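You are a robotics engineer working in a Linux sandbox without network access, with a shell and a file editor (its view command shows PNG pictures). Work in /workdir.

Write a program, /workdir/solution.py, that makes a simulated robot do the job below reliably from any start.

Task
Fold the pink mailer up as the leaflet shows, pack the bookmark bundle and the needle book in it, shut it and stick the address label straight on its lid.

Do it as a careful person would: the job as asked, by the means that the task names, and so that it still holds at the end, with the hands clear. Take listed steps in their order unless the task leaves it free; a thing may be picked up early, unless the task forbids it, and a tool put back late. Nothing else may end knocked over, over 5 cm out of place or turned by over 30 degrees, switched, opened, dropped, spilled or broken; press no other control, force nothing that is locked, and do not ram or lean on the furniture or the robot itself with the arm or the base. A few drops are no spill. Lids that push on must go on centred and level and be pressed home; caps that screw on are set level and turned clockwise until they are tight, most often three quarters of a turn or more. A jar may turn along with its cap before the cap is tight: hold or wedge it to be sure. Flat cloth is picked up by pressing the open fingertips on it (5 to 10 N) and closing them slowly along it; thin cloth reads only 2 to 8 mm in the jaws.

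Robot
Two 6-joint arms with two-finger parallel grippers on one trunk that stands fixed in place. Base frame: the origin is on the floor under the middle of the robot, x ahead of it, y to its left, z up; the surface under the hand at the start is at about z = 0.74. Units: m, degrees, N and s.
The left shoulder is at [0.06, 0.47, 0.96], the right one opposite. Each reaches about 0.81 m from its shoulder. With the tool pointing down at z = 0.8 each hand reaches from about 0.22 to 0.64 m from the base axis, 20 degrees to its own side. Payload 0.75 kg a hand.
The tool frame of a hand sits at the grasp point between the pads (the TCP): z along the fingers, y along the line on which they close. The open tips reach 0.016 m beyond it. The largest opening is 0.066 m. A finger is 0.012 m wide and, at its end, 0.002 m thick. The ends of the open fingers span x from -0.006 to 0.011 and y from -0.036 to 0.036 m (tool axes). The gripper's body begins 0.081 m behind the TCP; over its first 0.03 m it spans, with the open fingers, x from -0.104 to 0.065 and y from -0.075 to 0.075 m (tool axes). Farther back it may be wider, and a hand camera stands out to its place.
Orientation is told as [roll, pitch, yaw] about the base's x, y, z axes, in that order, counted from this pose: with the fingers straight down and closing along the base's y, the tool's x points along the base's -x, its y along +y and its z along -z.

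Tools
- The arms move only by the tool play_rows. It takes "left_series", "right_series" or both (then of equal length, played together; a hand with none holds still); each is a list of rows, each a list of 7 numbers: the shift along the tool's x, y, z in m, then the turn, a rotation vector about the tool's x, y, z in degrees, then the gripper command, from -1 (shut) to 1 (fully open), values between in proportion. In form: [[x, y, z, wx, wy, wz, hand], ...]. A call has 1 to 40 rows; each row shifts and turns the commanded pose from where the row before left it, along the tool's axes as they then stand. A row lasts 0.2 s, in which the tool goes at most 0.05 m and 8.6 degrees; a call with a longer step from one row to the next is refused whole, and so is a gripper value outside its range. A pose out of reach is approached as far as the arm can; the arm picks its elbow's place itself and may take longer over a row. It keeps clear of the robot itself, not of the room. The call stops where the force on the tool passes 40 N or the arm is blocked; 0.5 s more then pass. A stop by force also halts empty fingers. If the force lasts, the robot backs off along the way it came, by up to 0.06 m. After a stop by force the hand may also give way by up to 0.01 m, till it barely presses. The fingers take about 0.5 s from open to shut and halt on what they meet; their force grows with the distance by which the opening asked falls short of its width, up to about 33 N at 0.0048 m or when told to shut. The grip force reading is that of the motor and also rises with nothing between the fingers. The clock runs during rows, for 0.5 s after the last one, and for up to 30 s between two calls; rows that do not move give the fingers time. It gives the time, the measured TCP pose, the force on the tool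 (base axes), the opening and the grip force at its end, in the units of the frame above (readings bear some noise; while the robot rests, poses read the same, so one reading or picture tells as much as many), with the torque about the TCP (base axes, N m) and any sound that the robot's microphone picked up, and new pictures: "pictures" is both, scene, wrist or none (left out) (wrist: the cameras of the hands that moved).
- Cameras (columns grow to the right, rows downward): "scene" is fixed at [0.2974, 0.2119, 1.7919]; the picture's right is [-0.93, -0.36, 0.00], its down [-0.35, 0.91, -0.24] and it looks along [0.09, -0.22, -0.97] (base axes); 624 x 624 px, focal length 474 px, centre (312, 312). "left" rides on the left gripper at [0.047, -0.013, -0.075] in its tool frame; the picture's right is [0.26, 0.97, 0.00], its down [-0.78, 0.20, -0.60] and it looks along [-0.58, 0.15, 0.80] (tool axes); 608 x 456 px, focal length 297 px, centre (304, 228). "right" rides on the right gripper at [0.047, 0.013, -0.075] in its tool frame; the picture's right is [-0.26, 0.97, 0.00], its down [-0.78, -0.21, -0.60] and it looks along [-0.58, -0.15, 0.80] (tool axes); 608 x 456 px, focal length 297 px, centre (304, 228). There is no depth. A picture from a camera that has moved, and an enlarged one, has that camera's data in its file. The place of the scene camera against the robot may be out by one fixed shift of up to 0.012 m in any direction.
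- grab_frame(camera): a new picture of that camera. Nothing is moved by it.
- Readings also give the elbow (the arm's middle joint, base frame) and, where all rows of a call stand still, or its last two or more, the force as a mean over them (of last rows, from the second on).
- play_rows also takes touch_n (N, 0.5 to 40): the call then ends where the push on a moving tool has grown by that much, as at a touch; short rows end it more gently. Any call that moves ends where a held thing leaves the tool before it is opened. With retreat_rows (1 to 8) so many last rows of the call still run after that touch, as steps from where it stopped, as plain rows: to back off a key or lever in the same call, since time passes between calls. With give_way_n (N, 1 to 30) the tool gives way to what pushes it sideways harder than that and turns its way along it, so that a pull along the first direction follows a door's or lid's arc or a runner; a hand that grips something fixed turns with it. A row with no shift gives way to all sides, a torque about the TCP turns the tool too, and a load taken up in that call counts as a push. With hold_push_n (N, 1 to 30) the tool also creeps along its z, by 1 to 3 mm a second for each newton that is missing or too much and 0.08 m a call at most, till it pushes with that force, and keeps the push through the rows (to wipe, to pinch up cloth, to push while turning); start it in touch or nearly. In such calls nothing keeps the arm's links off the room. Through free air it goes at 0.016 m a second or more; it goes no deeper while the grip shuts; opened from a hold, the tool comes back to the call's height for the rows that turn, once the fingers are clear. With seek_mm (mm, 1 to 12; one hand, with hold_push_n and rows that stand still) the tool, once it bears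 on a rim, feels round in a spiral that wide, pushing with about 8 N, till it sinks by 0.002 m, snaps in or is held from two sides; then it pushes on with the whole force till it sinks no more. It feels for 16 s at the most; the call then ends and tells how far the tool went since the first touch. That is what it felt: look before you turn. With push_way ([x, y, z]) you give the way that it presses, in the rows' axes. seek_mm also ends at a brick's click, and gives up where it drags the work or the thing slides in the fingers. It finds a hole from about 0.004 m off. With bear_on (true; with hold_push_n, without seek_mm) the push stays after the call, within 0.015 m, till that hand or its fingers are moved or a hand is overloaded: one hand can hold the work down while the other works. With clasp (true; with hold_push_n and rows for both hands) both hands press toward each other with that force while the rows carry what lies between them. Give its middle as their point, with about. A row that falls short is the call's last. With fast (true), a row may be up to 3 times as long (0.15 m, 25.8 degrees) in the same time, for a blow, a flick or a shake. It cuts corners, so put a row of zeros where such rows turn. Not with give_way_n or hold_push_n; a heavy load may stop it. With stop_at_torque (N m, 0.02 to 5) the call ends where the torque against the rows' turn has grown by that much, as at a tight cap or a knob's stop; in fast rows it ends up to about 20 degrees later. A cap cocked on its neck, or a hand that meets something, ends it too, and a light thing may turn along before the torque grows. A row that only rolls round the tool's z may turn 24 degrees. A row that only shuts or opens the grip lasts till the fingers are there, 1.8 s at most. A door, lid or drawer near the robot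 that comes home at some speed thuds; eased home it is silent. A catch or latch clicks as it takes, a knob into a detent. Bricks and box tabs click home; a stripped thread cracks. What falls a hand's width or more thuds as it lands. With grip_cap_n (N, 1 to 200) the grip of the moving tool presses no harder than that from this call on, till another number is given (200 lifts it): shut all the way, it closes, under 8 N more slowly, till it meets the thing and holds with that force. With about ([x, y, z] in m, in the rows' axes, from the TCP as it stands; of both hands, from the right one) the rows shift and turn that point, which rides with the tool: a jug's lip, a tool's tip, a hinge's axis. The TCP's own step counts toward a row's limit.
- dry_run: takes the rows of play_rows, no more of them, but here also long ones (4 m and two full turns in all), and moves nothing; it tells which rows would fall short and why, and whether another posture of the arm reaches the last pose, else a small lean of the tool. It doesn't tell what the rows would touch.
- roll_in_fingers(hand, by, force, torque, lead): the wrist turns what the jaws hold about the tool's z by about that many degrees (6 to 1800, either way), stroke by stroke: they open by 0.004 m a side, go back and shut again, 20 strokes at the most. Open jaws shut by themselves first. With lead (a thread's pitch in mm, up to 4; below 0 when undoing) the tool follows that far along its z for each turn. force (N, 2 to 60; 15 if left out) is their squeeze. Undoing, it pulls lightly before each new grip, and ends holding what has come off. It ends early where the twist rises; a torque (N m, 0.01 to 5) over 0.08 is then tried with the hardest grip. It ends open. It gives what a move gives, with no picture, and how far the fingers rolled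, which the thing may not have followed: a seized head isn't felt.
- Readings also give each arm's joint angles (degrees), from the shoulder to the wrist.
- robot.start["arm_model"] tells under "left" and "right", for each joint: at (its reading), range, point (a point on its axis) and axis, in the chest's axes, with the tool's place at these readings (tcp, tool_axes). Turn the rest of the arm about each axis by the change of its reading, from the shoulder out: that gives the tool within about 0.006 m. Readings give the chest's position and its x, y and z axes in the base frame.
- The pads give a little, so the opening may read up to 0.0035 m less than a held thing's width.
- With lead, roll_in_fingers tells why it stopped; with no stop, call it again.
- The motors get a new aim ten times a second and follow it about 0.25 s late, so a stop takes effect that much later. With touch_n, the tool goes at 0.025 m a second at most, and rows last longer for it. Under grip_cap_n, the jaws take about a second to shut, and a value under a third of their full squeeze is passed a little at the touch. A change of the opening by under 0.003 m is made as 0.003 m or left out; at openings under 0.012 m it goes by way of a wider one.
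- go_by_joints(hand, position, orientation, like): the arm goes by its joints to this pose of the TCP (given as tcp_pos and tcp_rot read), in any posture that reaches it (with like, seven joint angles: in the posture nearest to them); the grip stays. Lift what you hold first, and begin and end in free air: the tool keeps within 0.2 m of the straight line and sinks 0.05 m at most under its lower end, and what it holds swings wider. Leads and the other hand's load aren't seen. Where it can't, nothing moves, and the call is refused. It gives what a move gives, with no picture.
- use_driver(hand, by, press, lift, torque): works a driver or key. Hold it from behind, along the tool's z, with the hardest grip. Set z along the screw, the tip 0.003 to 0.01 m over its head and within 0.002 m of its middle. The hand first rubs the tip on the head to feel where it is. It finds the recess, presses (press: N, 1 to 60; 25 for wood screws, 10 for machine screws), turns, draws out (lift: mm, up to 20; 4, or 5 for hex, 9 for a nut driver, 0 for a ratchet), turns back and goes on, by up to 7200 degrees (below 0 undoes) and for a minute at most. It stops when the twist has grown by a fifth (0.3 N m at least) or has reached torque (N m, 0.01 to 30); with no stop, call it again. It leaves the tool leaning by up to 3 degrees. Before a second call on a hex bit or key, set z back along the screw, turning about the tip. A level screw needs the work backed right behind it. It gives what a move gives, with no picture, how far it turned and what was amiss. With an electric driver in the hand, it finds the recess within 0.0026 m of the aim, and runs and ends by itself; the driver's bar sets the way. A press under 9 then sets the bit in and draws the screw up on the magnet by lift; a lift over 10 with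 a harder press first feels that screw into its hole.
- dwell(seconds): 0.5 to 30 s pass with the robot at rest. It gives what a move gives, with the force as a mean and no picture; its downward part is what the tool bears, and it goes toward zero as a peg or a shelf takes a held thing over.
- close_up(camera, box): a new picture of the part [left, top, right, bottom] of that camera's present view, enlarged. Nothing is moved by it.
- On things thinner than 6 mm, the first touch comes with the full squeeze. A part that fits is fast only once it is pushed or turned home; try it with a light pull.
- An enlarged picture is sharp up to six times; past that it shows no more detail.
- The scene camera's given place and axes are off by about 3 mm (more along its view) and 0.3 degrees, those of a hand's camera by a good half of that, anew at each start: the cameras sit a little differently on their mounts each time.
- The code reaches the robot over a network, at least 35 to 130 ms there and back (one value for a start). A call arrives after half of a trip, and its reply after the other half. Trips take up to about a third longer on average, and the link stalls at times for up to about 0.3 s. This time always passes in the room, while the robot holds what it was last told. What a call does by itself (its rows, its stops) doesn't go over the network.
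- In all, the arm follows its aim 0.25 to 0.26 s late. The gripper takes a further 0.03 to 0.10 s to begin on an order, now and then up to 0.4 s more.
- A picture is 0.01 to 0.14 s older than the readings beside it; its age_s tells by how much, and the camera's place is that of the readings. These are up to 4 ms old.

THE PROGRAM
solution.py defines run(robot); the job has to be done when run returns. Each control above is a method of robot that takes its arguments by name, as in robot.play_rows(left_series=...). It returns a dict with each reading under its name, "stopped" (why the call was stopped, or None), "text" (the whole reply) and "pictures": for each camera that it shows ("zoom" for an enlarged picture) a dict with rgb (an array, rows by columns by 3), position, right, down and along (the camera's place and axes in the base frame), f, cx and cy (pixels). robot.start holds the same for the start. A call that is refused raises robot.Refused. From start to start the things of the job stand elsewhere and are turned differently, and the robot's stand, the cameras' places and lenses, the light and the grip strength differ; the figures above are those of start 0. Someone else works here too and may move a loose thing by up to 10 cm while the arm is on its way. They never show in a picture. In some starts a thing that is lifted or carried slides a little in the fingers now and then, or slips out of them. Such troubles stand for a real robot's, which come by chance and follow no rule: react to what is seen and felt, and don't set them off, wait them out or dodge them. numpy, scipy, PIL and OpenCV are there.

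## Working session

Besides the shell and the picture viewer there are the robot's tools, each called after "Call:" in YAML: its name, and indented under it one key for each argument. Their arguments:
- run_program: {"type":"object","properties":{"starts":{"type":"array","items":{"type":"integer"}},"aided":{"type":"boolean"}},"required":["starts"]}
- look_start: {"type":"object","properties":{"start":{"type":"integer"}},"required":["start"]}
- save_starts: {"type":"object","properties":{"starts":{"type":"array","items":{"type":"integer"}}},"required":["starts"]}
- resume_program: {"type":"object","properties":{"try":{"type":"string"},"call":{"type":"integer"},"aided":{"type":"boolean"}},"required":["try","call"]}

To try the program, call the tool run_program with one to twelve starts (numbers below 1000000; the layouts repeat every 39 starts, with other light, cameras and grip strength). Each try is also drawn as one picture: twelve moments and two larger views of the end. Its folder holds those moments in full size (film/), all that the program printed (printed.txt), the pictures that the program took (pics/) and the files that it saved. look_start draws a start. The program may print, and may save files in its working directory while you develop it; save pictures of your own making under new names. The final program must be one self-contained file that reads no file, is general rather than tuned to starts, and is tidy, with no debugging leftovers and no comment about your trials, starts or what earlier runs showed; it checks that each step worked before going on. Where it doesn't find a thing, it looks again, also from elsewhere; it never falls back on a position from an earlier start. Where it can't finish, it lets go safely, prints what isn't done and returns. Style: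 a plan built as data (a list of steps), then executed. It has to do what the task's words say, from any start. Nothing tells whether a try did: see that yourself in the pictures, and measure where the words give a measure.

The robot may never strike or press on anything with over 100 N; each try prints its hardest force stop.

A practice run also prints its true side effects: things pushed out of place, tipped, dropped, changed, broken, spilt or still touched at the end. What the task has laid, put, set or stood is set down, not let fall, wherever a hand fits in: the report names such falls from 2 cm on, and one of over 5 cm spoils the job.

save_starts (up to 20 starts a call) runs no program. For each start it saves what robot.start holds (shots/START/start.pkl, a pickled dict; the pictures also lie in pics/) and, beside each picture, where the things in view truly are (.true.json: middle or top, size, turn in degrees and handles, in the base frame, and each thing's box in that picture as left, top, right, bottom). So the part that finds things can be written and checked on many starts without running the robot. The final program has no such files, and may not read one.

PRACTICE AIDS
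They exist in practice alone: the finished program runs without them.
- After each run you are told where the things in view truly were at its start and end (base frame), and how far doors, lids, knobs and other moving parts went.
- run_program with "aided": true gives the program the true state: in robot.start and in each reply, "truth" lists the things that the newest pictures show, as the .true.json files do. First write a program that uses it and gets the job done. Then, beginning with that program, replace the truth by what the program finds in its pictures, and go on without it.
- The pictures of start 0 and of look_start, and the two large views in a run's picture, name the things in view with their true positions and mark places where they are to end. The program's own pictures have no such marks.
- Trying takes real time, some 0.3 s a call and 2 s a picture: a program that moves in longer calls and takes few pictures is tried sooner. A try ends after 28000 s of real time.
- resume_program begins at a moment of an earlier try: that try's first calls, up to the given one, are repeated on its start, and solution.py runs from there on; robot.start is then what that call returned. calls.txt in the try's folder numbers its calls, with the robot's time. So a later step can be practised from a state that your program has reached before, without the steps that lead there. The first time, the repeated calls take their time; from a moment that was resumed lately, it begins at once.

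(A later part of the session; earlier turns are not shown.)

```bash
cd /workdir; cat src/h_pack.py src/i_plan.py dev/truth.py dev/hook.py build.py fk.sh
```

```text
## Packing and shutting
Load=namedtuple('Load','name grip origin')  # grip: the pose of the fingertips in the thing's frame
def item_grip(tilt): return shift(0,0,-4)@Ry(tilt)@hand((0,0,0),-EZ,EY,EX)
def way_in(M,name,grip,turn):
    """The way of a hand that brings a thing over the left wall and down into the mailer."""
    floor=ITEMS[name].floor; spots=[(-165,-43,91),(-40,-38,87),(0,-14,83),(0,-3,floor+38),(0,2,floor+13)]
    return [M@shift(*spot)@Rx(6)@Rz(turn)@grip for spot in spots]
def set_out(rig):
    """Leaves the mailer where it can be packed, shut and labelled, with both hands off it."""
    M=np.eye(4); work=[('left',way_in(M,'needle book',item_grip(0),180)[1:]),('left',shut_poses(M,rig.folds)[::3])]
    make_room(rig,[*work,('right',lay_way(M,corner_grip(0,1)))],'right','side')
    for h in HANDS: park(rig,h)
def is_set_out(rig):
    look(rig,'lid'); return not any(arm.holds for arm in rig.arm.values())
def pack(rig,name):
    """Takes a thing by its long sides and sets it down in the mailer."""
    h='left'; arm=rig.arm[h]; size=ITEMS[name].size; opening=min(66,size[1]+16); park(rig,h); look(rig,'lid'); item=find_item(rig,name)
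    card=cKDTree(at(rig.mailer,card_points(rig.folds)))
    def rate(option):
        grip=item_grip(option[0]); T=item@Rz(option[1])@grip
        return min(ease(rig,h,[up(T,95),T],card,'tray')[0],ease(rig,h,way_in(rig.mailer,name,grip,option[2]))[0])
    _,(tilt,turn,turn_in)=first_good([(tilt,turn,turn_in) for tilt in(0,12,-12,24,-24) for turn in(0,180) for turn_in in(180,0)],rate)
    grip=item_grip(tilt); item=item@Rz(turn); travel(rig,h,up(item@grip,60),ease(rig,h,[up(item@grip,95),item@grip])[1],opening,[up(item@grip,35)]); rig.settle(h)
    item=check_item(rig,name,item); T=item@grip; rig.move(h,up(T,20),free=True); rig.move(h,T,speed=30)
    if arm.lag()[2]<-5: raise Trouble(f'a finger came down on something beside the {name}')
    pinch(rig,h,size[1]-1,name,slack=3.5,wait=1,grip_cap_n=25); arm.carries=Load(name,grip,item)
    rig.move(h,up(T,95),speed=80); check_grip(rig,h); look(rig,'lid'); way=way_in(rig.mailer,name,grip,turn_in)
    rig.move(h,Swing(arm.solve(way[0],bend=ease(rig,h,way)[1])),free=True); check_grip(rig,h); look(rig)
    way=way_in(rig.mailer,name,grip_now(rig,h),turn_in); rig.move(h,*way[1:3],speed=80,free=True); check_grip(rig,h); rig.move(h,*way[3:],speed=40)
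    if arm.lag()[2]<-8: raise Trouble(f'the {name} does not go down into the mailer')
    arm.carries=None; unpinch(rig,h,size[1]+5,*[moved(way[4],rig.mailer,*d) for d in((0,-4,20),(0,-22,80-ITEMS[name].floor))],speed=40)
def check_grip(rig,h):
    arm=rig.arm[h]
    if abs(arm.opening-arm.held_width)>4:
        name=arm.carries.name; arm.carries=None; unpinch(rig,h,66); raise Trouble(f'the {name} slipped out of the fingers')
def put_back(rig,h):
    """Sets a carried thing down where it was taken."""
    arm=rig.arm[h]; load=arm.carries; T=load.origin@load.grip; here=arm.goal()
    rig.move(h,up(here,max(0,TABLE+95-here[2,3]))); travel(rig,h,up(T,95),then=[up(T,30)]); rig.move(h,up(T,2),speed=30)
    arm.carries=None; unpinch(rig,h,66,up(T,70))
def on_lid(lid,tuck,name,d):
    """The point on the outside of the lid or its tuck flap that lies d beyond the crease between them."""
    return at(folded(name,{'back':90,'lid':lid,'tuck':tuck}),(2,209.9+d,0))
def lid_touch(M,point,slope,offset):
    R=Rx(slope)[:3,:3]; return posed(M,-1,point+5.8*sind(25)*R[:,2],R@lean(25,0),R@EY,-EX,offset)
def straddle(M,lid,tuck,slope=None,width=58):
    """One fingertip lies on the tuck flap; the other one on the lid, unless a slope of the hand is given."""
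    point=on_lid(lid,tuck,'tuck',38); span=on_lid(lid,tuck,'lid',-34)-point
    if slope is None: slope,width=atan2d(span[2],span[1]),np.linalg.norm(span)
    return To(lid_touch(M,point,slope,-width/2),width,(0,0,-np.interp(lid,[0,50,70],[5,8,12])))
SHUT_KEYS=[(-15,88,0),(0,90,-6),(12,90,-12),(25,91),(35,95),(45,102),(52,109),(57,113),(63,113),(69,112)]
PUSH_HOME=[(74,50,30,14),(80,56,18,17),(86,58,8,19),(91,58,3,18)]  # the lid's angle, the opening, the slope, the push
def shut_keys(folds):
    """The keys that are still to go from where the lid and its tuck flap stand."""
    lid,tuck=folds['lid'],folds['tuck']; slope=[np.interp(lid,[-15,12],[0,-12])]*int(lid<18)
    return [(lid,tuck,*slope),(lid+3,tuck+12,*slope)]+[key for key in SHUT_KEYS if key[0]>lid+6]
def shut_poses(M,folds):
    poses=[straddle(M,*key).pose for key in shut_keys(folds)]; return [moved(poses[0],M,0,12,22),*poses]
def shut(rig):
    """Draws the lid down by its tuck flap, steers the flap behind the front wall and pushes the lid home."""
    h='left'; arm=rig.arm[h]
    park(rig,'right'); look(rig,'lid','tuck'); approach(rig,h,shut_poses(rig.mailer,rig.folds),58,'lid','tuck')
    rig.move(h,*shut_poses(rig.mailer,rig.folds)[:2],free=True)
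    for key in shut_keys(rig.folds)[1:]:
        rig.folds.update(lid=key[0],tuck=key[1]); rig.move(h,straddle(rig.mailer,*key),speed=30,turn=20); dev('lid',key[:2],angles=('lid','tuck'),force=h,when=key[0] in(0,35,57,69))
    for lid,width,slope,push in PUSH_HOME:
        rig.folds.update(lid=lid,tuck=180-lid); T=lid_touch(rig.mailer,on_lid(lid,0,'lid',-31),slope,width/2)
        rig.move(h,To(T,width,-push*(rig.mailer@Rx(lid/2-45))[:3,2]),speed=25,wait=1); dev('home',lid,angles=('lid','tuck'),force=h)
        if arm.lag()[2]<-10: break
    rig.move(h,Push(0),up(arm.goal(),70))
def is_shut(rig):
    look(rig,'lid','tuck',slack=2); return rig.folds['lid']>86
## The label
LABEL_SPOT=shift(20,2,60)  # where the leaflet shows it
HINGE=-11.5  # the line about which the label's free edge bends up
def corner_grip(swing,flip):
    """The pads lie on the faces of the label's right front corner."""
    R=Rz(swing)[:3,:3]; return hand((30,-22,0),R@EY,EZ,flip*R@EX)
def tilted(pitch,y=HINGE): return shift(0,y,0)@Rx(-pitch)@shift(0,-y,0)
def peel_way(label,grip,pitch):
    """The lower pad, sloping by pitch, rises under the free edge and bends it up against the upper pad."""
    def under(bend,width,z=0): return To(label@shift(0,23.5*(cosd(pitch)-cosd(bend)),23.5*(sind(bend)-sind(pitch))+z)@tilted(pitch)@shift(0,0,width/2)@grip,width)
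    start=under(0,50,-7)
    return [To(back(start.pose,30),50),start]+[under(share*pitch,width) for share,width in((0,50),(.25,40),(.5,28),(.75,16),(1,6),(1,0))]
def lay_way(M,grip,pitch=40):
    """The label comes down on its far edge, and then lies down flat up to the corner that is held."""
    return [M@LABEL_SPOT@shift(0,0,z)@tilted(pitch,y)@grip for z,y in((45,35),(20,35),(0,35),(0,HINGE))]
def peel_label(rig):
    h='right'; arm=rig.arm[h]
    for x in HANDS: park(rig,x)
    look(rig); label=find_label(rig)
    def poses(grip,pitch): way=peel_way(label,grip,pitch); return [way[0].pose,way[1].pose,way[-1].pose,up(way[-1].pose,85)]
    def rate(option):
        grip=corner_grip(*option[:2]); return min(ease(rig,h,poses(grip,option[2]),touch='feeder')[0],ease(rig,h,lay_way(rig.mailer,grip))[0])
    rating,(swing,flip,pitch)=first_good([(swing,flip,pitch) for pitch in(50,55,45,60,40,65,35) for swing in(0,-20,20,40) for flip in(1,-1)],rate)
    dev('label plan',round(rating),swing,flip,pitch)
    grip=corner_grip(swing,flip); start=poses(grip,pitch)[0]; travel(rig,h,up(start,15),ease(rig,h,poses(grip,pitch),touch='feeder')[1],50,[start]); rig.settle(h)
    label=check_label(rig,label); way=peel_way(label,grip,pitch); rig.move(h,*way[:2],speed=30,free=True); rig.move(h,*way[2:],Grip(0,4),speed=20)
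    dev('label pinch',round(arm.opening,1)); arm.carries=Load('label',grip,label); rig.move(h,up(way[-1].pose,20),speed=30); rig.move(h,up(way[-1].pose,85))
def lay_label(rig):
    """Lays the label on the lid. Its glue clings to the lower finger, so the other hand pins it while that one slides out."""
    h='right'; arm=rig.arm[h]; look(rig); way=lay_way(rig.mailer,arm.carries.grip)
    travel(rig,h,way[0],ease(rig,h,way)[1],then=way[1:2]); rig.settle(h); look(rig)
    way=lay_way(rig.mailer,label_grip_now(rig)); rig.move(h,way[1],free=True); rig.move(h,*way[2:],speed=20,wait=2)
    spot=rig.mailer@LABEL_SPOT; busy=cKDTree(arm_points(h,arm.q+arm.offset,12))
    pins=[stand(spot,-1,(8,7,0),tilt,azimuth,roll) for roll in(90,-90,0) for tilt in(35,44,28,50) for azimuth in(15,35,0)]
    rating,pin=first_good(pins,lambda T:ease(rig,'left',[up(T,40),T],busy)[0]); dev('pin',round(rating))
    travel(rig,'left',up(pin,40),ease(rig,'left',[up(pin,40),pin])[1],0,[up(pin,10)]); rig.move('left',pin,Push(15),speed=20); rig.arm['left'].holds='label'
    T=way[-1]@shift(0,6*np.sign(way[-1][2,1]),0); rig.move(h,To(T,12),Grip(12,2),speed=20); arm.carries=None
    for d in(6,12,20,35): rig.move(h,moved(T,spot,0,-d,0),speed=20,wait=2)
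    rig.move(h,up(arm.goal(),40)); park(rig,h); let_go(rig,'left')
def rub_label(rig):
    """Presses the label down all over, from its middle outward."""
    h='left'; points=[(0,0),(-30,0),(-30,23),(0,23),(30,23),(30,0),(30,-23),(0,-23),(-30,-23)]
    def dabs(tilt,azimuth): return [stand(rig.mailer@LABEL_SPOT,-1,(x,y,0),tilt,azimuth,90) for x,y in points]
    _,leaning=first_good([(tilt,azimuth) for tilt in(20,28,10) for azimuth in(5,-30,35)],lambda leaning:ease(rig,h,dabs(*leaning))[0])
    approach(rig,h,[up(T,25) for T in dabs(*leaning)],0)
    for T in dabs(*leaning): rig.move(h,up(T,12),T,Push(9),Grip(0,2),Push(0),up(T,12),speed=50)
    rig.move(h,up(rig.arm[h].goal(),50))
def stand_clear(rig):
    for h in HANDS: park(rig,h)
def is_clear(rig): return all(np.linalg.norm(arm.tip()[:3,3]-rig.mailer[:3,3])>200 for arm in rig.arm.values())
## The job
Step=namedtuple('Step','name do check arguments',defaults=((),))
def side_steps(h):
    return [Step(f'fold the {h} front ear in',fold_ear,ear_is_in,(h,'front')),Step(f'fold the {h} back ear in',fold_ear,ear_is_in,(h,'back')),
            Step(f'raise the {h} side',raise_side,side_is_raised,(h,)),Step(f'roll the {h} side in and lock it',roll_side,side_is_locked,(h,))]
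PLAN=[Step('find the things',survey,is_surveyed),Step('raise the back wall',fold_back,lambda rig:wall_stands(rig,'back')),Step('raise the front wall',fold_front,lambda rig:wall_stands(rig,'front')),
 *side_steps('left'),*side_steps('right'),Step('bend the tuck flap',fold_tuck,tuck_is_bent),
 Step('fold the right wing in',fold_wing,wing_is_in,('right',)),Step('fold the left wing in',fold_wing,wing_is_in,('left',)),Step('set the mailer out for packing',set_out,is_set_out),
 Step('pack the bookmark bundle',pack,is_packed,('bookmark bundle',)),Step('pack the needle book',pack,is_packed,('needle book',)),Step('shut the lid',shut,is_shut),
 Step('peel the label off its feeder',peel_label,label_is_held),Step('lay the label on the lid',lay_label,label_is_on),Step('rub the label down',rub_label,label_is_on),Step('take the hands away',stand_clear,is_clear)]
TRIES=4
def attempt(rig,action,*arguments):
    """What the action returns; if it runs into trouble, the hands draw back and that is None."""
    try: return action(rig,*arguments)
    except Trouble as trouble:
        print(f'Trouble: {trouble}.'); dev('TROUBLE',trouble); withdraw(rig)
def carry_out(rig,step):
    """Repeats a step till its check finds it done."""
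    for _ in range(TRIES):
        attempt(rig,step.do,*step.arguments)
        if attempt(rig,step.check,*step.arguments): return True
        dev('NOT DONE',step.name)
    return False
def run(robot):
    rig=Rig(robot)
    for number,step in enumerate(PLAN):
        if not carry_out(rig,step):
            withdraw(rig); attempt(rig,stand_clear); print('Not done: '+'; '.join(later.name for later in PLAN[number:-1])+'.')
            return
        print(f'Done: {step.name}.')
# ---------------------------------------------------------------- dev: truth in place of vision
HALF=[(0,-99.3),(5.5,-100.8),(9.5,-104.8),(11,-110.3),(88,-110.3),(88,-108.2),(109.5,-106.7),(134.6,-92.3),(134.6,-58.8),(130.5,-54.5),(130.5,-53),(150.3,-53),(150.3,-48.7),(213.3,-45.6),(213.3,-10),(216.2,-8),(216.2,8),(213.3,10),(213.3,45.6),(150.3,48.7),(150.3,53),(130.5,53),(130.5,54.5),(134.6,58.8),(134.6,92.3),(109.5,106.7),(88,108.2),(88,110.8),(86.5,113.7),(94.7,117),(102.7,122.2),(112.7,131.6),(120.6,141.6),(129.1,155),(129.1,185.5),(80,203),(80,210),(74.8,210),(74.8,241),(73,248.8),(68.2,255.8),(61.2,260.3),(53,262)]
OUT_=np.array(mirrored(HALF)[:-1]); SLOT_=np.array([(82,-10.7),(82,10.7),(86.3,10.7),(86.3,-10.7)])
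def edge_points_(rgb):
    im=cv2.GaussianBlur(rgb.astype('f4'),(0,0),1.0); F=im[...,0]-im[...,1]; S=im.sum(2)+30; H=F/S
    gx=cv2.Sobel(F,cv2.CV_32F,1,0)/8; gy=cv2.Sobel(F,cv2.CV_32F,0,1)/8; g=np.hypot(gx,gy)
    v,u=np.nonzero(g>6); n=-np.c_[gx[v,u],gy[v,u]]/g[v,u][:,None]; p=np.c_[u,v].astype(float)
    get=lambda I,q: map_coordinates(I,[q[:,1],q[:,0]],order=1,mode='nearest')
    a,b,c=get(g,p-n),g[v,u],get(g,p+n); k=(b>=a)&(b>c)
    p=p+n*(0.5*(a-c)/np.minimum(a-2*b+c,-1e-6))[:,None]
    k&=(get(H,p-3*n)>0.04)&(get(H,p+3.5*n)<-0.04)&(get(S,p-3*n)>250)
    return p[k],n[k]
def fit_flat_(c,T0,M):
    p,n=edge_points_(c['rgb'])
    P,D=map(np.vstack,zip(*[outline(x,1) for x in (OUT_,SLOT_,(SLOT_*[-1,1])[::-1])]))
    P=at(M,np.c_[P,0*P[:,0]+2.6]); D=np.c_[D,0*D[:,0]]@M[:3,:3].T
    x=np.zeros(6); mk=lambda x:T0@twist(x)
    for s in [25,25,20,15,10,8,6,4,3,2,1.5,1,1,.7,.7,.7]:
        T=mk(x); u=project(c,T,P); t=project(c,T,P+.1*D)-u; t/=np.linalg.norm(t,axis=1)[:,None]+1e-12; N=np.c_[-t[:,1],t[:,0]]
        W=3*s+4
        d,j=cKDTree(np.c_[u,N*W]).query(np.c_[p,n*W])
        res=lambda x:((project(c,mk(x),P[j])-p)*N[j]).sum(1)
        r=res(x); w=1/(1+(r/s)**2)**2*(d<4*s+3)
        J=np.stack([(res(x+1e-3*e)-r)/1e-3 for e in np.eye(6)],1)
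        pr=np.diag(1/np.array([10]*3+[4]*3)**2)*(5*s)**2
        x=x-np.linalg.solve(J.T@(w[:,None]*J)+pr,J.T@(w*r)+pr@x)
    return mk(x),w.mean(),np.linalg.inv(J.T@(w[:,None]*J)+1e-6*np.eye(6))
def pictures_(rig,points,cams=('scene','left','right')):
    o={}
    if FAKE: return o
    for cam in cams:
        if cam=='scene' and points is not None:
            u=project(rig.scene,rig.scene_pose,points); box=np.clip(np.r_[u.min(0)-25,u.max(0)+25],0,624).astype(int).tolist()
            o[cam]=rig.call('close_up',camera=cam,box=box)['pictures']['zoom']
        else: o[cam]=rig.call('grab_frame',camera=cam)['pictures'][cam]
    return o
def survey(rig):
    M=rig.mailer=true_mailer(rig.truth); stand_clear(rig); record(rig,'start',pictures_(rig,None)); views=[]
    for (X,Y,Z,tilt,yaw,pit) in [(130,20,120,10,0,0),(110,-30,110,35,10,25),(120,60,130,25,70,10),(140,0,100,20,-35,20)]:
        rig.play({h:rig.arm[h].plan([Swing(rig.arm[h].solve(pose(at(M,(-sg*X,Y,Z)),(Rx(-sg*tilt)@Ry(pit)@Rz(-sg*yaw))[:3,:3]@DOWN),bend=1))],60,25) for h,sg in zip(HANDS,(1,-1))},wait=3,free=True)
        pics=pictures_(rig,None,HANDS); record(rig,'cal',pics)
        for h,c in pics.items():
            T,w,cov=fit_flat_(c,camera_pose(c),M)
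            if w>.4: views.append((h,rig.arm[h].q.copy(),inv(fk(h,rig.arm[h].q))@camera_pose(c),T,cov))
            else: dev('bad view',h,w)
    def err(x,v):
        h,q,C,T,cov=v; y=x[:12] if h=='left' else x[12:24]
        D=inv(fk(h,q+y[:6])@C@twist(y[6:]))@M@shift(x[24],x[25],0)@Rz(x[26])@inv(M)@T
        return np.r_[D[:3,3],rotvec(D[:3,:3])]
    if not FAKE:
        W=[np.linalg.cholesky(np.linalg.inv(v[4]+np.diag([.5]*3+[.09]*3)**2)).T for v in views]
        sig=np.r_[np.tile([.4,.4,.5,1,1,4,1.5,1.5,1.5,.17,.17,.17],2),.5,.5,.35]
        x=least_squares(lambda x:np.r_[np.concatenate([w@err(x,v) for w,v in zip(W,views)]),x/sig],np.zeros(27),x_scale=sig).x
        for h,y in zip(HANDS,(x[:12],x[12:24])): rig.arm[h].offset=y[:6]; rig.arm[h].mount=twist(y[6:]); dev(h,y.round(1))
        rig.mailer=M@shift(x[24],x[25],0)@Rz(x[26])
    stand_clear(rig); record(rig,'things',pictures_(rig,at(rig.mailer,card_points({})))); t=rig.truth
    L=true_pose(t['address label']); L[2,3]=TABLE; rig.things['feeder']=(L@shift(0,36,38),np.array([60,71,38]))
    if 'white order tray' in t: T=true_pose(t['white order tray'])
    else: a,b=[true_pose(t[n])[:3,3] for n in ITEMS]; T=shift(*(a+b)/2)@Rz(atan2d(*(a-b)[1::-1])+90)
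    T[2,3]=TABLE; rig.things['tray']=(T@shift(0,0,10),np.array([85,115,11]))
def is_surveyed(rig): return True
def look(rig,*names,slack=1):
    if FAKE: return
    pics=pictures_(rig,at(rig.mailer,card_points(rig.folds))); record(rig,'look',pics,names=names,slack=slack); t=rig.fresh; f=true_folds(t)
    M=true_mailer(t) if 'pink mailer' in t else rig.mailer; d,a=apart(M,rig.mailer)
    dev('look',diff(rig.mailer,M),*[f'{ab(n)}={f.get(n,999):.0f}/{rig.folds[n]:.0f}' for n in NAMES if n in names or abs(f.get(n,rig.folds[n])-rig.folds[n])>8])
    rig.mailer=M; rig.folds.update({n:f[n] for n in names if n in f})
    if d>15*slack or a>8*slack: raise Trouble('the mailer has moved')
def true_thing(rig,name,near,kind):
    record(rig,kind,pictures_(rig,near),name=name); x=rig.truth[name]; return true_pose(x)
def around(T,r): return at(T,np.array([[-r,-r,0],[-r,r,0],[r,-r,0],[r,r,0]]))
def find_item(rig,name): return true_thing(rig,name,around(rig.things['tray'][0],130),'item')
def check_item(rig,name,item):
    T=true_thing(rig,name,around(item,90),'hover'); return min((T,T@Rz(180)),key=lambda T:apart(T,item)[1])
def grip_now(rig,h):
    a=rig.arm[h]
    if not FAKE: T=true_thing(rig,a.carries.name,around(a.tip(),90),'carry'); D=inv(T)@a.tip()@inv(a.carries.grip); dev('in hand',D[:3,3].round(1),round(yaw_of(D)))
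    return a.carries.grip
def is_packed(rig,name):
    if FAKE: return True
    T=inv(rig.mailer)@true_thing(rig,name,around(rig.mailer,130),'packed'); dev('packed',T[:3,3].round(),round(yaw_of(T))); return abs(T[0,3])<50 and abs(T[1,3])<40 and T[2,3]<40
def find_label(rig): return up(true_thing(rig,'address label',around(rig.things['feeder'][0],110),'label'),.3)
def check_label(rig,label): return up(true_thing(rig,'address label',around(label,70),'labelhover'),.3)
def label_is_held(rig):
    if FAKE: return True
    T=true_thing(rig,'address label',around(rig.arm['right'].tip(),120),'labelheld'); ok=T[2,3]>840
    if not ok: rig.arm['right'].carries=None
    return ok
def label_grip_now(rig):
    a=rig.arm['right']
    if not FAKE: T=true_thing(rig,'address label',around(a.tip(),120),'labelcarry'); dev('label in hand',at(inv(a.tip()@inv(a.carries.grip)),T[:3,3]).round(1))
    return a.carries.grip
def label_is_on(rig):
    if FAKE: return True
    look(rig); T=inv(rig.mailer@LABEL_SPOT)@true_thing(rig,'address label',around(rig.mailer,130),'labelon'); x=rig.truth['address label']; dev('label on',T[:3,3].round(),round(yaw_of(T)),x.get('tilt'),x.get('foot_top_z'))
    return np.linalg.norm(T[:3,3])<15
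# ---------------------------------------------------------------- dev: logging, truth, recording, resume
import pickle,time,os
FAKE=False; RIG=None; LOG=None
NAMES={'front':'front wall','back':'back wall','lid':'lid','tuck':'tuck flap'}
for s_,n_ in(('R','right'),('L','left')):
    for a_,b_ in(('front ear','front ear'),('back ear','back ear'),('outer','outer wall'),('top','wall top'),('inner','inner wall'),('wing','lid wing')): NAMES[s_+' '+a_]=n_+' '+b_
_init,_call=Rig.__init__,Rig.call
def _init2(s,robot):
    global RIG; RIG=s; s.n=0; s.t=0; s.truth={}; s.fresh={}; s.step=''; _init(s,robot); s.truth={x['name']:x for x in robot.start.get('truth',[])}
def _call2(s,name,**k):
    s.n+=1; r=_call(s,name,**k); s.t=r.get('time_s',s.t)
    if name in('play_rows','dwell','go_by_joints'): s.fresh={}; s.last=r
    if r.get('pictures'): t={x['name']:x for x in r.get('truth',[])}; s.truth.update(t); s.fresh.update(t)
    if r.get('stopped'): dev('stop:',r['stopped'][:90])
    for l in r.get('text','').split('\n'):
        if 'heard' in l: dev(l[:80])
    return r
Rig.__init__,Rig.call=_init2,_call2
def ab(n): return ''.join(w[0] for w in n.split()).upper() if ' ' in n else n
def get_truth(rig,names):
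    for cam in('scene','left','right'):
        if AIDED and not FAKE and not all(n in rig.fresh for n in names): rig.call('grab_frame',camera=cam)
    return rig.fresh if not FAKE else rig.truth
def true_folds(t): return {n:t['pink mailer '+v]['now'] for n,v in NAMES.items() if 'pink mailer '+v in t}
def true_pose(x): return shift(*np.array(x['centre'])*1000)@Rz(x['yaw'])
def true_mailer(t): x=t['pink mailer']; return on_table(x['centre'][0]*1000,x['centre'][1]*1000,x['yaw'])
def diff(A,B): D=inv(A)@B; return '(%.1f,%.1f,%.1f)'%(D[0,3],D[1,3],yaw_of(D))
def dev(*a,when=True,angles=None,force=None):
    global LOG
    if not when: return
    rig=RIG; line=' '.join(map(str,a))
    if angles and AIDED and VERBOSE and not FAKE:
        names=[angles] if isinstance(angles,str) else angles; f=true_folds(get_truth(rig,['pink mailer '+NAMES[n] for n in names]))
        line+=' '+' '.join(f'{ab(n)}={f[n]:.0f}' for n in names if n in f)
    if force and not FAKE:
        R=rig.mailer[:3,:3].T; line+=' lag%s F%s'%((R@rig.arm[force].lag()).round().astype(int),(R@rig.last[force+'_contact_force']).round().astype(int))
    if FAKE: return rig.robot.note(line)
    LOG=LOG or open('log.txt','w'); LOG.write(f'{rig.n} {rig.t:.0f} {line}\n'); LOG.flush()
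def state_of(rig): return dict(rig={n:v for n,v in rig.__dict__.items() if n not in('robot','arm')},arm={h:dict(a.__dict__) for h,a in rig.arm.items()})
def plain(x):
    if isinstance(x,Load): return ('Load',*x)
    return {k:plain(v) for k,v in x.items()} if isinstance(x,dict) else x
def restore(robot,d):
    global RIG
    rig=RIG=Rig.__new__(Rig); rig.__dict__.update(d['rig']); rig.robot=robot; rig.arm={}
    for h in HANDS:
        a=rig.arm[h]=Arm.__new__(Arm); a.__dict__.update(d['arm'][h])
        if a.carries: a.carries=Load(*a.carries[1:])
    return rig
def packed(c): return dict(c,rgb=cv2.imencode('.png',c['rgb'])[1])
def record(rig,kind,pictures,**k):
    if FAKE: return
    d=state_of(rig); d['rig']=dict(d['rig'],scene=dict(rig.scene,rgb=None),last=None)
    pickle.dump(plain(dict(d,kind=kind,pictures={n:packed(c) for n,c in pictures.items()},**k)),open(f'rec_{rig.n:04d}_{kind}.pkl','wb'))
def run(robot):
    global AIDED
    AIDED='truth' in robot.start; first=0
    if RESUME: rig=restore(robot,pickle.load(open('/workdir/runs/%s/step%02d.pkl'%RESUME,'rb'))); first=RESUME[1]
    else: rig=Rig(robot)
    t0=time.time()
    for number,step in list(enumerate(PLAN))[first:STOP]:
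        rig.step=step.name; dev('==',number,step.name)
        if not FAKE: pickle.dump(plain(state_of(rig)),open('step%02d.pkl'%number,'wb'))
        if not carry_out(rig,step): print('FAILED',number,step.name); break
    else:
        if not FAKE: pickle.dump(plain(state_of(rig)),open('step%02d.pkl'%(number+1),'wb'))
    dev('== end')
    if not FAKE: print('calls',rig.n,'sim',round(rig.t),'real',round(time.time()-t0))
"""python3 build.py [truth] [quiet] [resume=RUN:STEP] [stop=N] [tries=N] [extra=file] -> dev version of solution.py"""
import sys,glob,pickle,os
o=dict(a.split('=') if '=' in a else (a,1) for a in sys.argv[1:])
s=''.join(open(f).read() for f in sorted(glob.glob('/workdir/src/[a-h]_*.py')))
if 'truth' in o: s+=open('/workdir/dev/truth.py').read()
if 'extra' in o: s+=open(o['extra']).read()
s+=open('/workdir/src/i_plan.py').read()+open('/workdir/dev/hook.py').read()
if 'truth' not in o and os.path.exists('/workdir/dev/spy.py'): s+=open('/workdir/dev/spy.py').read()
if 'after' in o: s+=open(o['after']).read()
R=None
if 'resume' in o:
    run,step=o['resume'].split(':'); run=os.path.basename(glob.glob(f'/workdir/runs/{int(run):03d}_*')[0]); R=(run,int(step))
    print('resume',run,'call',pickle.load(open('/workdir/runs/%s/step%02d.pkl'%R,'rb'))['rig']['n'])
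s+=f"RESUME={R}; STOP={o.get('stop',99)}; VERBOSE={'quiet' not in o}; TRIES={o.get('tries','TRIES')}; AIDED=False\n"
compile(s,'solution.py','exec'); open(o.get('out','/workdir/solution.py'),'w').write(s)
cd /workdir; python3 build.py truth tries=1 out=tmp/fake_solution.py $B && OMP_NUM_THREADS=1 OPENBLAS_NUM_THREADS=1 python3 dev/fake2.py "$@"
```

```bash
cd /workdir; cat tmp/sub.py; cat dev/fake2.py; cat tmp/rec.py tmp/rp.py; cat tmp/x1.py
```

```text
def sub(p,a,b):
    p=p if p[0]=='/' else '/workdir/'+p; s=open(p).read(); assert s.count(a)==1,(p,s.count(a),a); open(p,'w').write(s.replace(a,b))
def cut(p,a,b,new):
    """replace from the start of a up to (not including) b"""
    p='/workdir/'+p; s=open(p).read(); assert s.count(a)==1,(p,s.count(a),a); i=s.index(a); j=s.index(b,i+1) if b else len(s); open(p,'w').write(s[:i]+new+s[j:])
"""offline stand-in: python3 dev/fake2.py START... [-v] [-n] (tmp/fake_solution.py; checks reach, joints, clearances)"""
import sys,json,glob,pickle,numpy as np,re,time,inspect,builtins
G={}; exec(open('/workdir/tmp/fake_solution.py').read(),G); G.update(cd=G['cosd'],sd=G['sind']); B=G['BODY']; exec(open('/workdir/dev/geo.py').read(),G); globals().update({k:v for k,v in G.items() if k[0]!='_'})
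def truth_of(n):
    t={}
    for f in glob.glob(f'/workdir/shots/{n%39}/pics/*.true.json'): t.update({x['name']:x for x in json.load(open(f))['things']})
    return list(t.values())
class Fake:
    Refused=ZeroDivisionError
    def __init__(s,n):
        s.n=n; s.start=pickle.load(open(f'/workdir/shots/{n%39}/start.pkl','rb')); s.start['truth']=truth_of(n); s.r=dict(s.start,pictures={}); s.rows=0; s.folds={}; s.M=None; s.out=[]
    def note(s,line):
        if '-n' in sys.argv or re.match('TROUBLE|NOT|tight',line): s.out.append(f'  {G["RIG"].step[:22]}: {line}')
    def watch(s,rig,steps):
        o=[]; worst={}; new=dict(rig.folds); M=rig.mailer; n=max(map(len,steps.values()))
        for i in sorted(set(list(range(0,n,3))+[n-1])):
            t=(i+1)/n; st={h:(steps[h][min(i,len(steps[h])-1)][:2] if h in steps else (rig.arm[h].q_wanted,rig.arm[h].width)) for h in HANDS}
            st={h:(q+rig.arm[h].offset,max(w,rig.arm[h].held_width)) for h,(q,w) in st.items()}
            f={k:s.folds.get(k,0)*(1-t)+v*t for k,v in new.items()}; Mt=between(s.M,M,t) if s.M is not None else M
            c=clearances(st,Mt,f,rig.things); P=at(Mt,card_points(f)); c.update({('card',k):box_room(b,P) for k,b in rig.things.items()}); c['card','leaflet']=leaflet_room(P) if new['back']>59 else 99
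            for h in HANDS: c[h[0]+'.hand','leaflet']=leaflet_room(arm_points(h,*st[h]))
            for k,d in c.items(): worst[k]=min(worst.get(k,99),d)
        s.folds=new; s.M=M
        for h,p in steps.items():
            Q=np.array([x[0] for x in p]); m=np.abs(Q[:,4]).min()
            if m<9 and not any(f.function in('travel','survey') for f in inspect.stack(0)[:5]): o.append(h[0]+f' SING{m:.0f}')
        card=lambda k:k[1] in PANELS
        lim=lambda k:-99 if card(k) and '-c' not in sys.argv and re.search('tip|fing',k[0]) else -4.6 if 'tip' in k[0] and not k[1].startswith('r.') else -1.9 if 'fing' in k[0] and not k[1].startswith('r.') else 10 if k[1]=='robot' or k[1].startswith('r.') else 0 if card(k) or k[1]=='leaflet' else 3
        bad={k:d for k,d in worst.items() if d<lim(k) and not(k[1]=='tray' and 'pack' in rig.step and re.search('tip|fing',k[0])) and not(k[1]=='feeder' and 'peel' in rig.step and re.search('tip|fing',k[0]))}
        bad={k:d for k,d in bad.items() if not(k[1] in('lid','tuck','L wing','R wing') and re.search('back wall|back ear',rig.step))}
        tag='/'.join(f.function for f in inspect.stack(0)[2:] if f.function not in('play','move','settle','attempt','carry_out','run','<module>','one','_play') and f.filename=='<string>')
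        if bad or o or '-v' in sys.argv: s.out.append(' '.join(['  ',rig.step[:22]+':',tag,str(n),*o,*[f'{a}/{b}:{d:.0f}' for (a,b),d in bad.items()]]))
    def play_rows(s,**k):
        text=''; rig=G['RIG']
        for h in HANDS:
            if h+'_series' in k:
                a=rig.arm[h]; T=fk(h,a.q_expected); sg=-1 if h=='left' else 1; rows=len(k[h+'_series'])
                s.r[h+'_tcp_pos']=T[:3,3]/1000; s.r[h+'_tcp_rot']=Rotation.from_matrix(T[:3,:3]@DOWN).as_euler('xyz',degrees=True)
                s.r[h+'_joint angles']=np.insert(a.q_expected*[sg,1,1,sg,1,sg],2,0); s.r[h+'_opening']=max(a.width,a.held_width)/1000
                if a.held_width==9.6 and a.goal()[2,3]<TABLE+16: text='click'
        s.rows+=rows+2.5
        return dict(s.r,text=text,stopped=None)
    def go_by_joints(s,hand,like,**k):
        a=G['RIG'].arm[hand]; sg=SIDE[hand]; a.q_expected=np.delete(like,2)*[sg,1,1,sg,1,sg]; s.flips+=1; return s.play_rows(**{hand+'_series':[0]*5})
    flips=0
    def dwell(s,seconds): s.rows+=5*seconds; return dict(s.r,text='',stopped=None)
G['FAKE']=True; _play=Rig.play
def play(rig,states,**k): rig.robot.watch(rig,states); _play(rig,states,**k)
if '-f' not in sys.argv: Rig.play=play
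def one(n):
    f=Fake(n); t=time.time(); G['print']=lambda *a:f.out.append(' '.join(map(str,a))) if a[0]=='FAILED' else None; G['run'](f)
    return '\n'.join([f'{n}: sim {f.rows/5:.0f}s flips {f.flips}']+f.out)
if __name__=='__main__':
    from multiprocessing import Pool
    starts=[int(a) for a in sys.argv[1:] if a.isdigit()] or range(39)
    with Pool(2) as p:
        for o in p.imap(one,starts): print(o,flush=True)
import pickle,glob,cv2,numpy as np,sys
def load(f):
    d=pickle.load(open(f,'rb'))
    for c in d['pictures'].values(): c['rgb']=cv2.imdecode(c['rgb'],1)
    return d
def sheet(files,out,h=300,cols=2):
    rows=[]
    for f in files:
        d=load(f); ims=[]
        for n,c in d['pictures'].items():
            im=c['rgb'][...,::-1]; k=h/max(im.shape[0],im.shape[1]*.75); im=cv2.resize(im,None,fx=k,fy=k,interpolation=cv2.INTER_AREA); t=np.zeros((h,h*4//3,3),'u1'); t[:im.shape[0],:im.shape[1]]=im[:h,:h*4//3]; ims.append(t)
        while len(ims)<3: ims.append(ims[0]*0)
        r=np.hstack(ims); cv2.putText(r,f.split('rec_')[1][:-4],(4,16),0,.55,(0,255,255),2); rows.append(r)
    while len(rows)%cols: rows.append(rows[0]*0)
    cv2.imwrite(out,np.vstack([np.hstack(rows[i:i+cols]) for i in range(0,len(rows),cols)]))
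if __name__=='__main__':
    run=sys.argv[1]; fs=sum([sorted(glob.glob(f'/workdir/runs/{run}/rec_{int(n):04d}_*')) for n in sys.argv[4:]],[]); sheet(fs,'/workdir/tmp/sheet.png',int(sys.argv[2]),int(sys.argv[3]))
import sys,glob,pickle,numpy as np; sys.path.insert(0,'/workdir/tmp'); from rec import load
np.set_printoptions(suppress=True,linewidth=150,precision=1)
G={}; exec(open('/workdir/solution.py').read(),G); globals().update({k:v for k,v in G.items() if k[0]!='_'})
def rig_at(run,n):
    d=load(glob.glob(f'/workdir/runs/{run}/rec_{n:04d}*')[0]); rig=restore(None,d); return rig,d
def test(rig):
    h='left'; a=rig.arm[h]
    for F,w,d,yaw in((6,66,(-40,0),0),(14,66,(0,40),0),(10,66,(0,0),20),(25,66,(-30,0),0),(12,0,(30,0),0)):
        M=rig.mailer; T=M@hand((0,42,THICK),-EZ,EX,EY); travel(rig,h,up(T,30),1,w,[up(T,8)]); rig.settle(h); rig.move(h,T,Push(F),speed=20)
        S=shift(*d,0)@pose(T[:3,3])@Rz(yaw)@inv(pose(T[:3,3])); rig.move(h,S@T,speed=40,turn=15); dev('drag',F,w,d,yaw,force=h); rig.move(h,Push(0),up(S@T,30)); rig.mailer=S@M; look(rig,slack=99)
    park(rig,h); hold_floor(rig,'right',SIDE_SPOT); dev('holder',force='right')
    for b in(-1,1,-1,1):
        T=stand(on_table(300,0,-90),-1,(330,100,300),80,20,0); t=rig.t; travel(rig,h,T,b); dev('flip',b,a.q.round(),round(rig.t-t),force=h); dev('holder',force='right')
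PLAN[1:]=[Step('test',test,lambda rig:True)]
```

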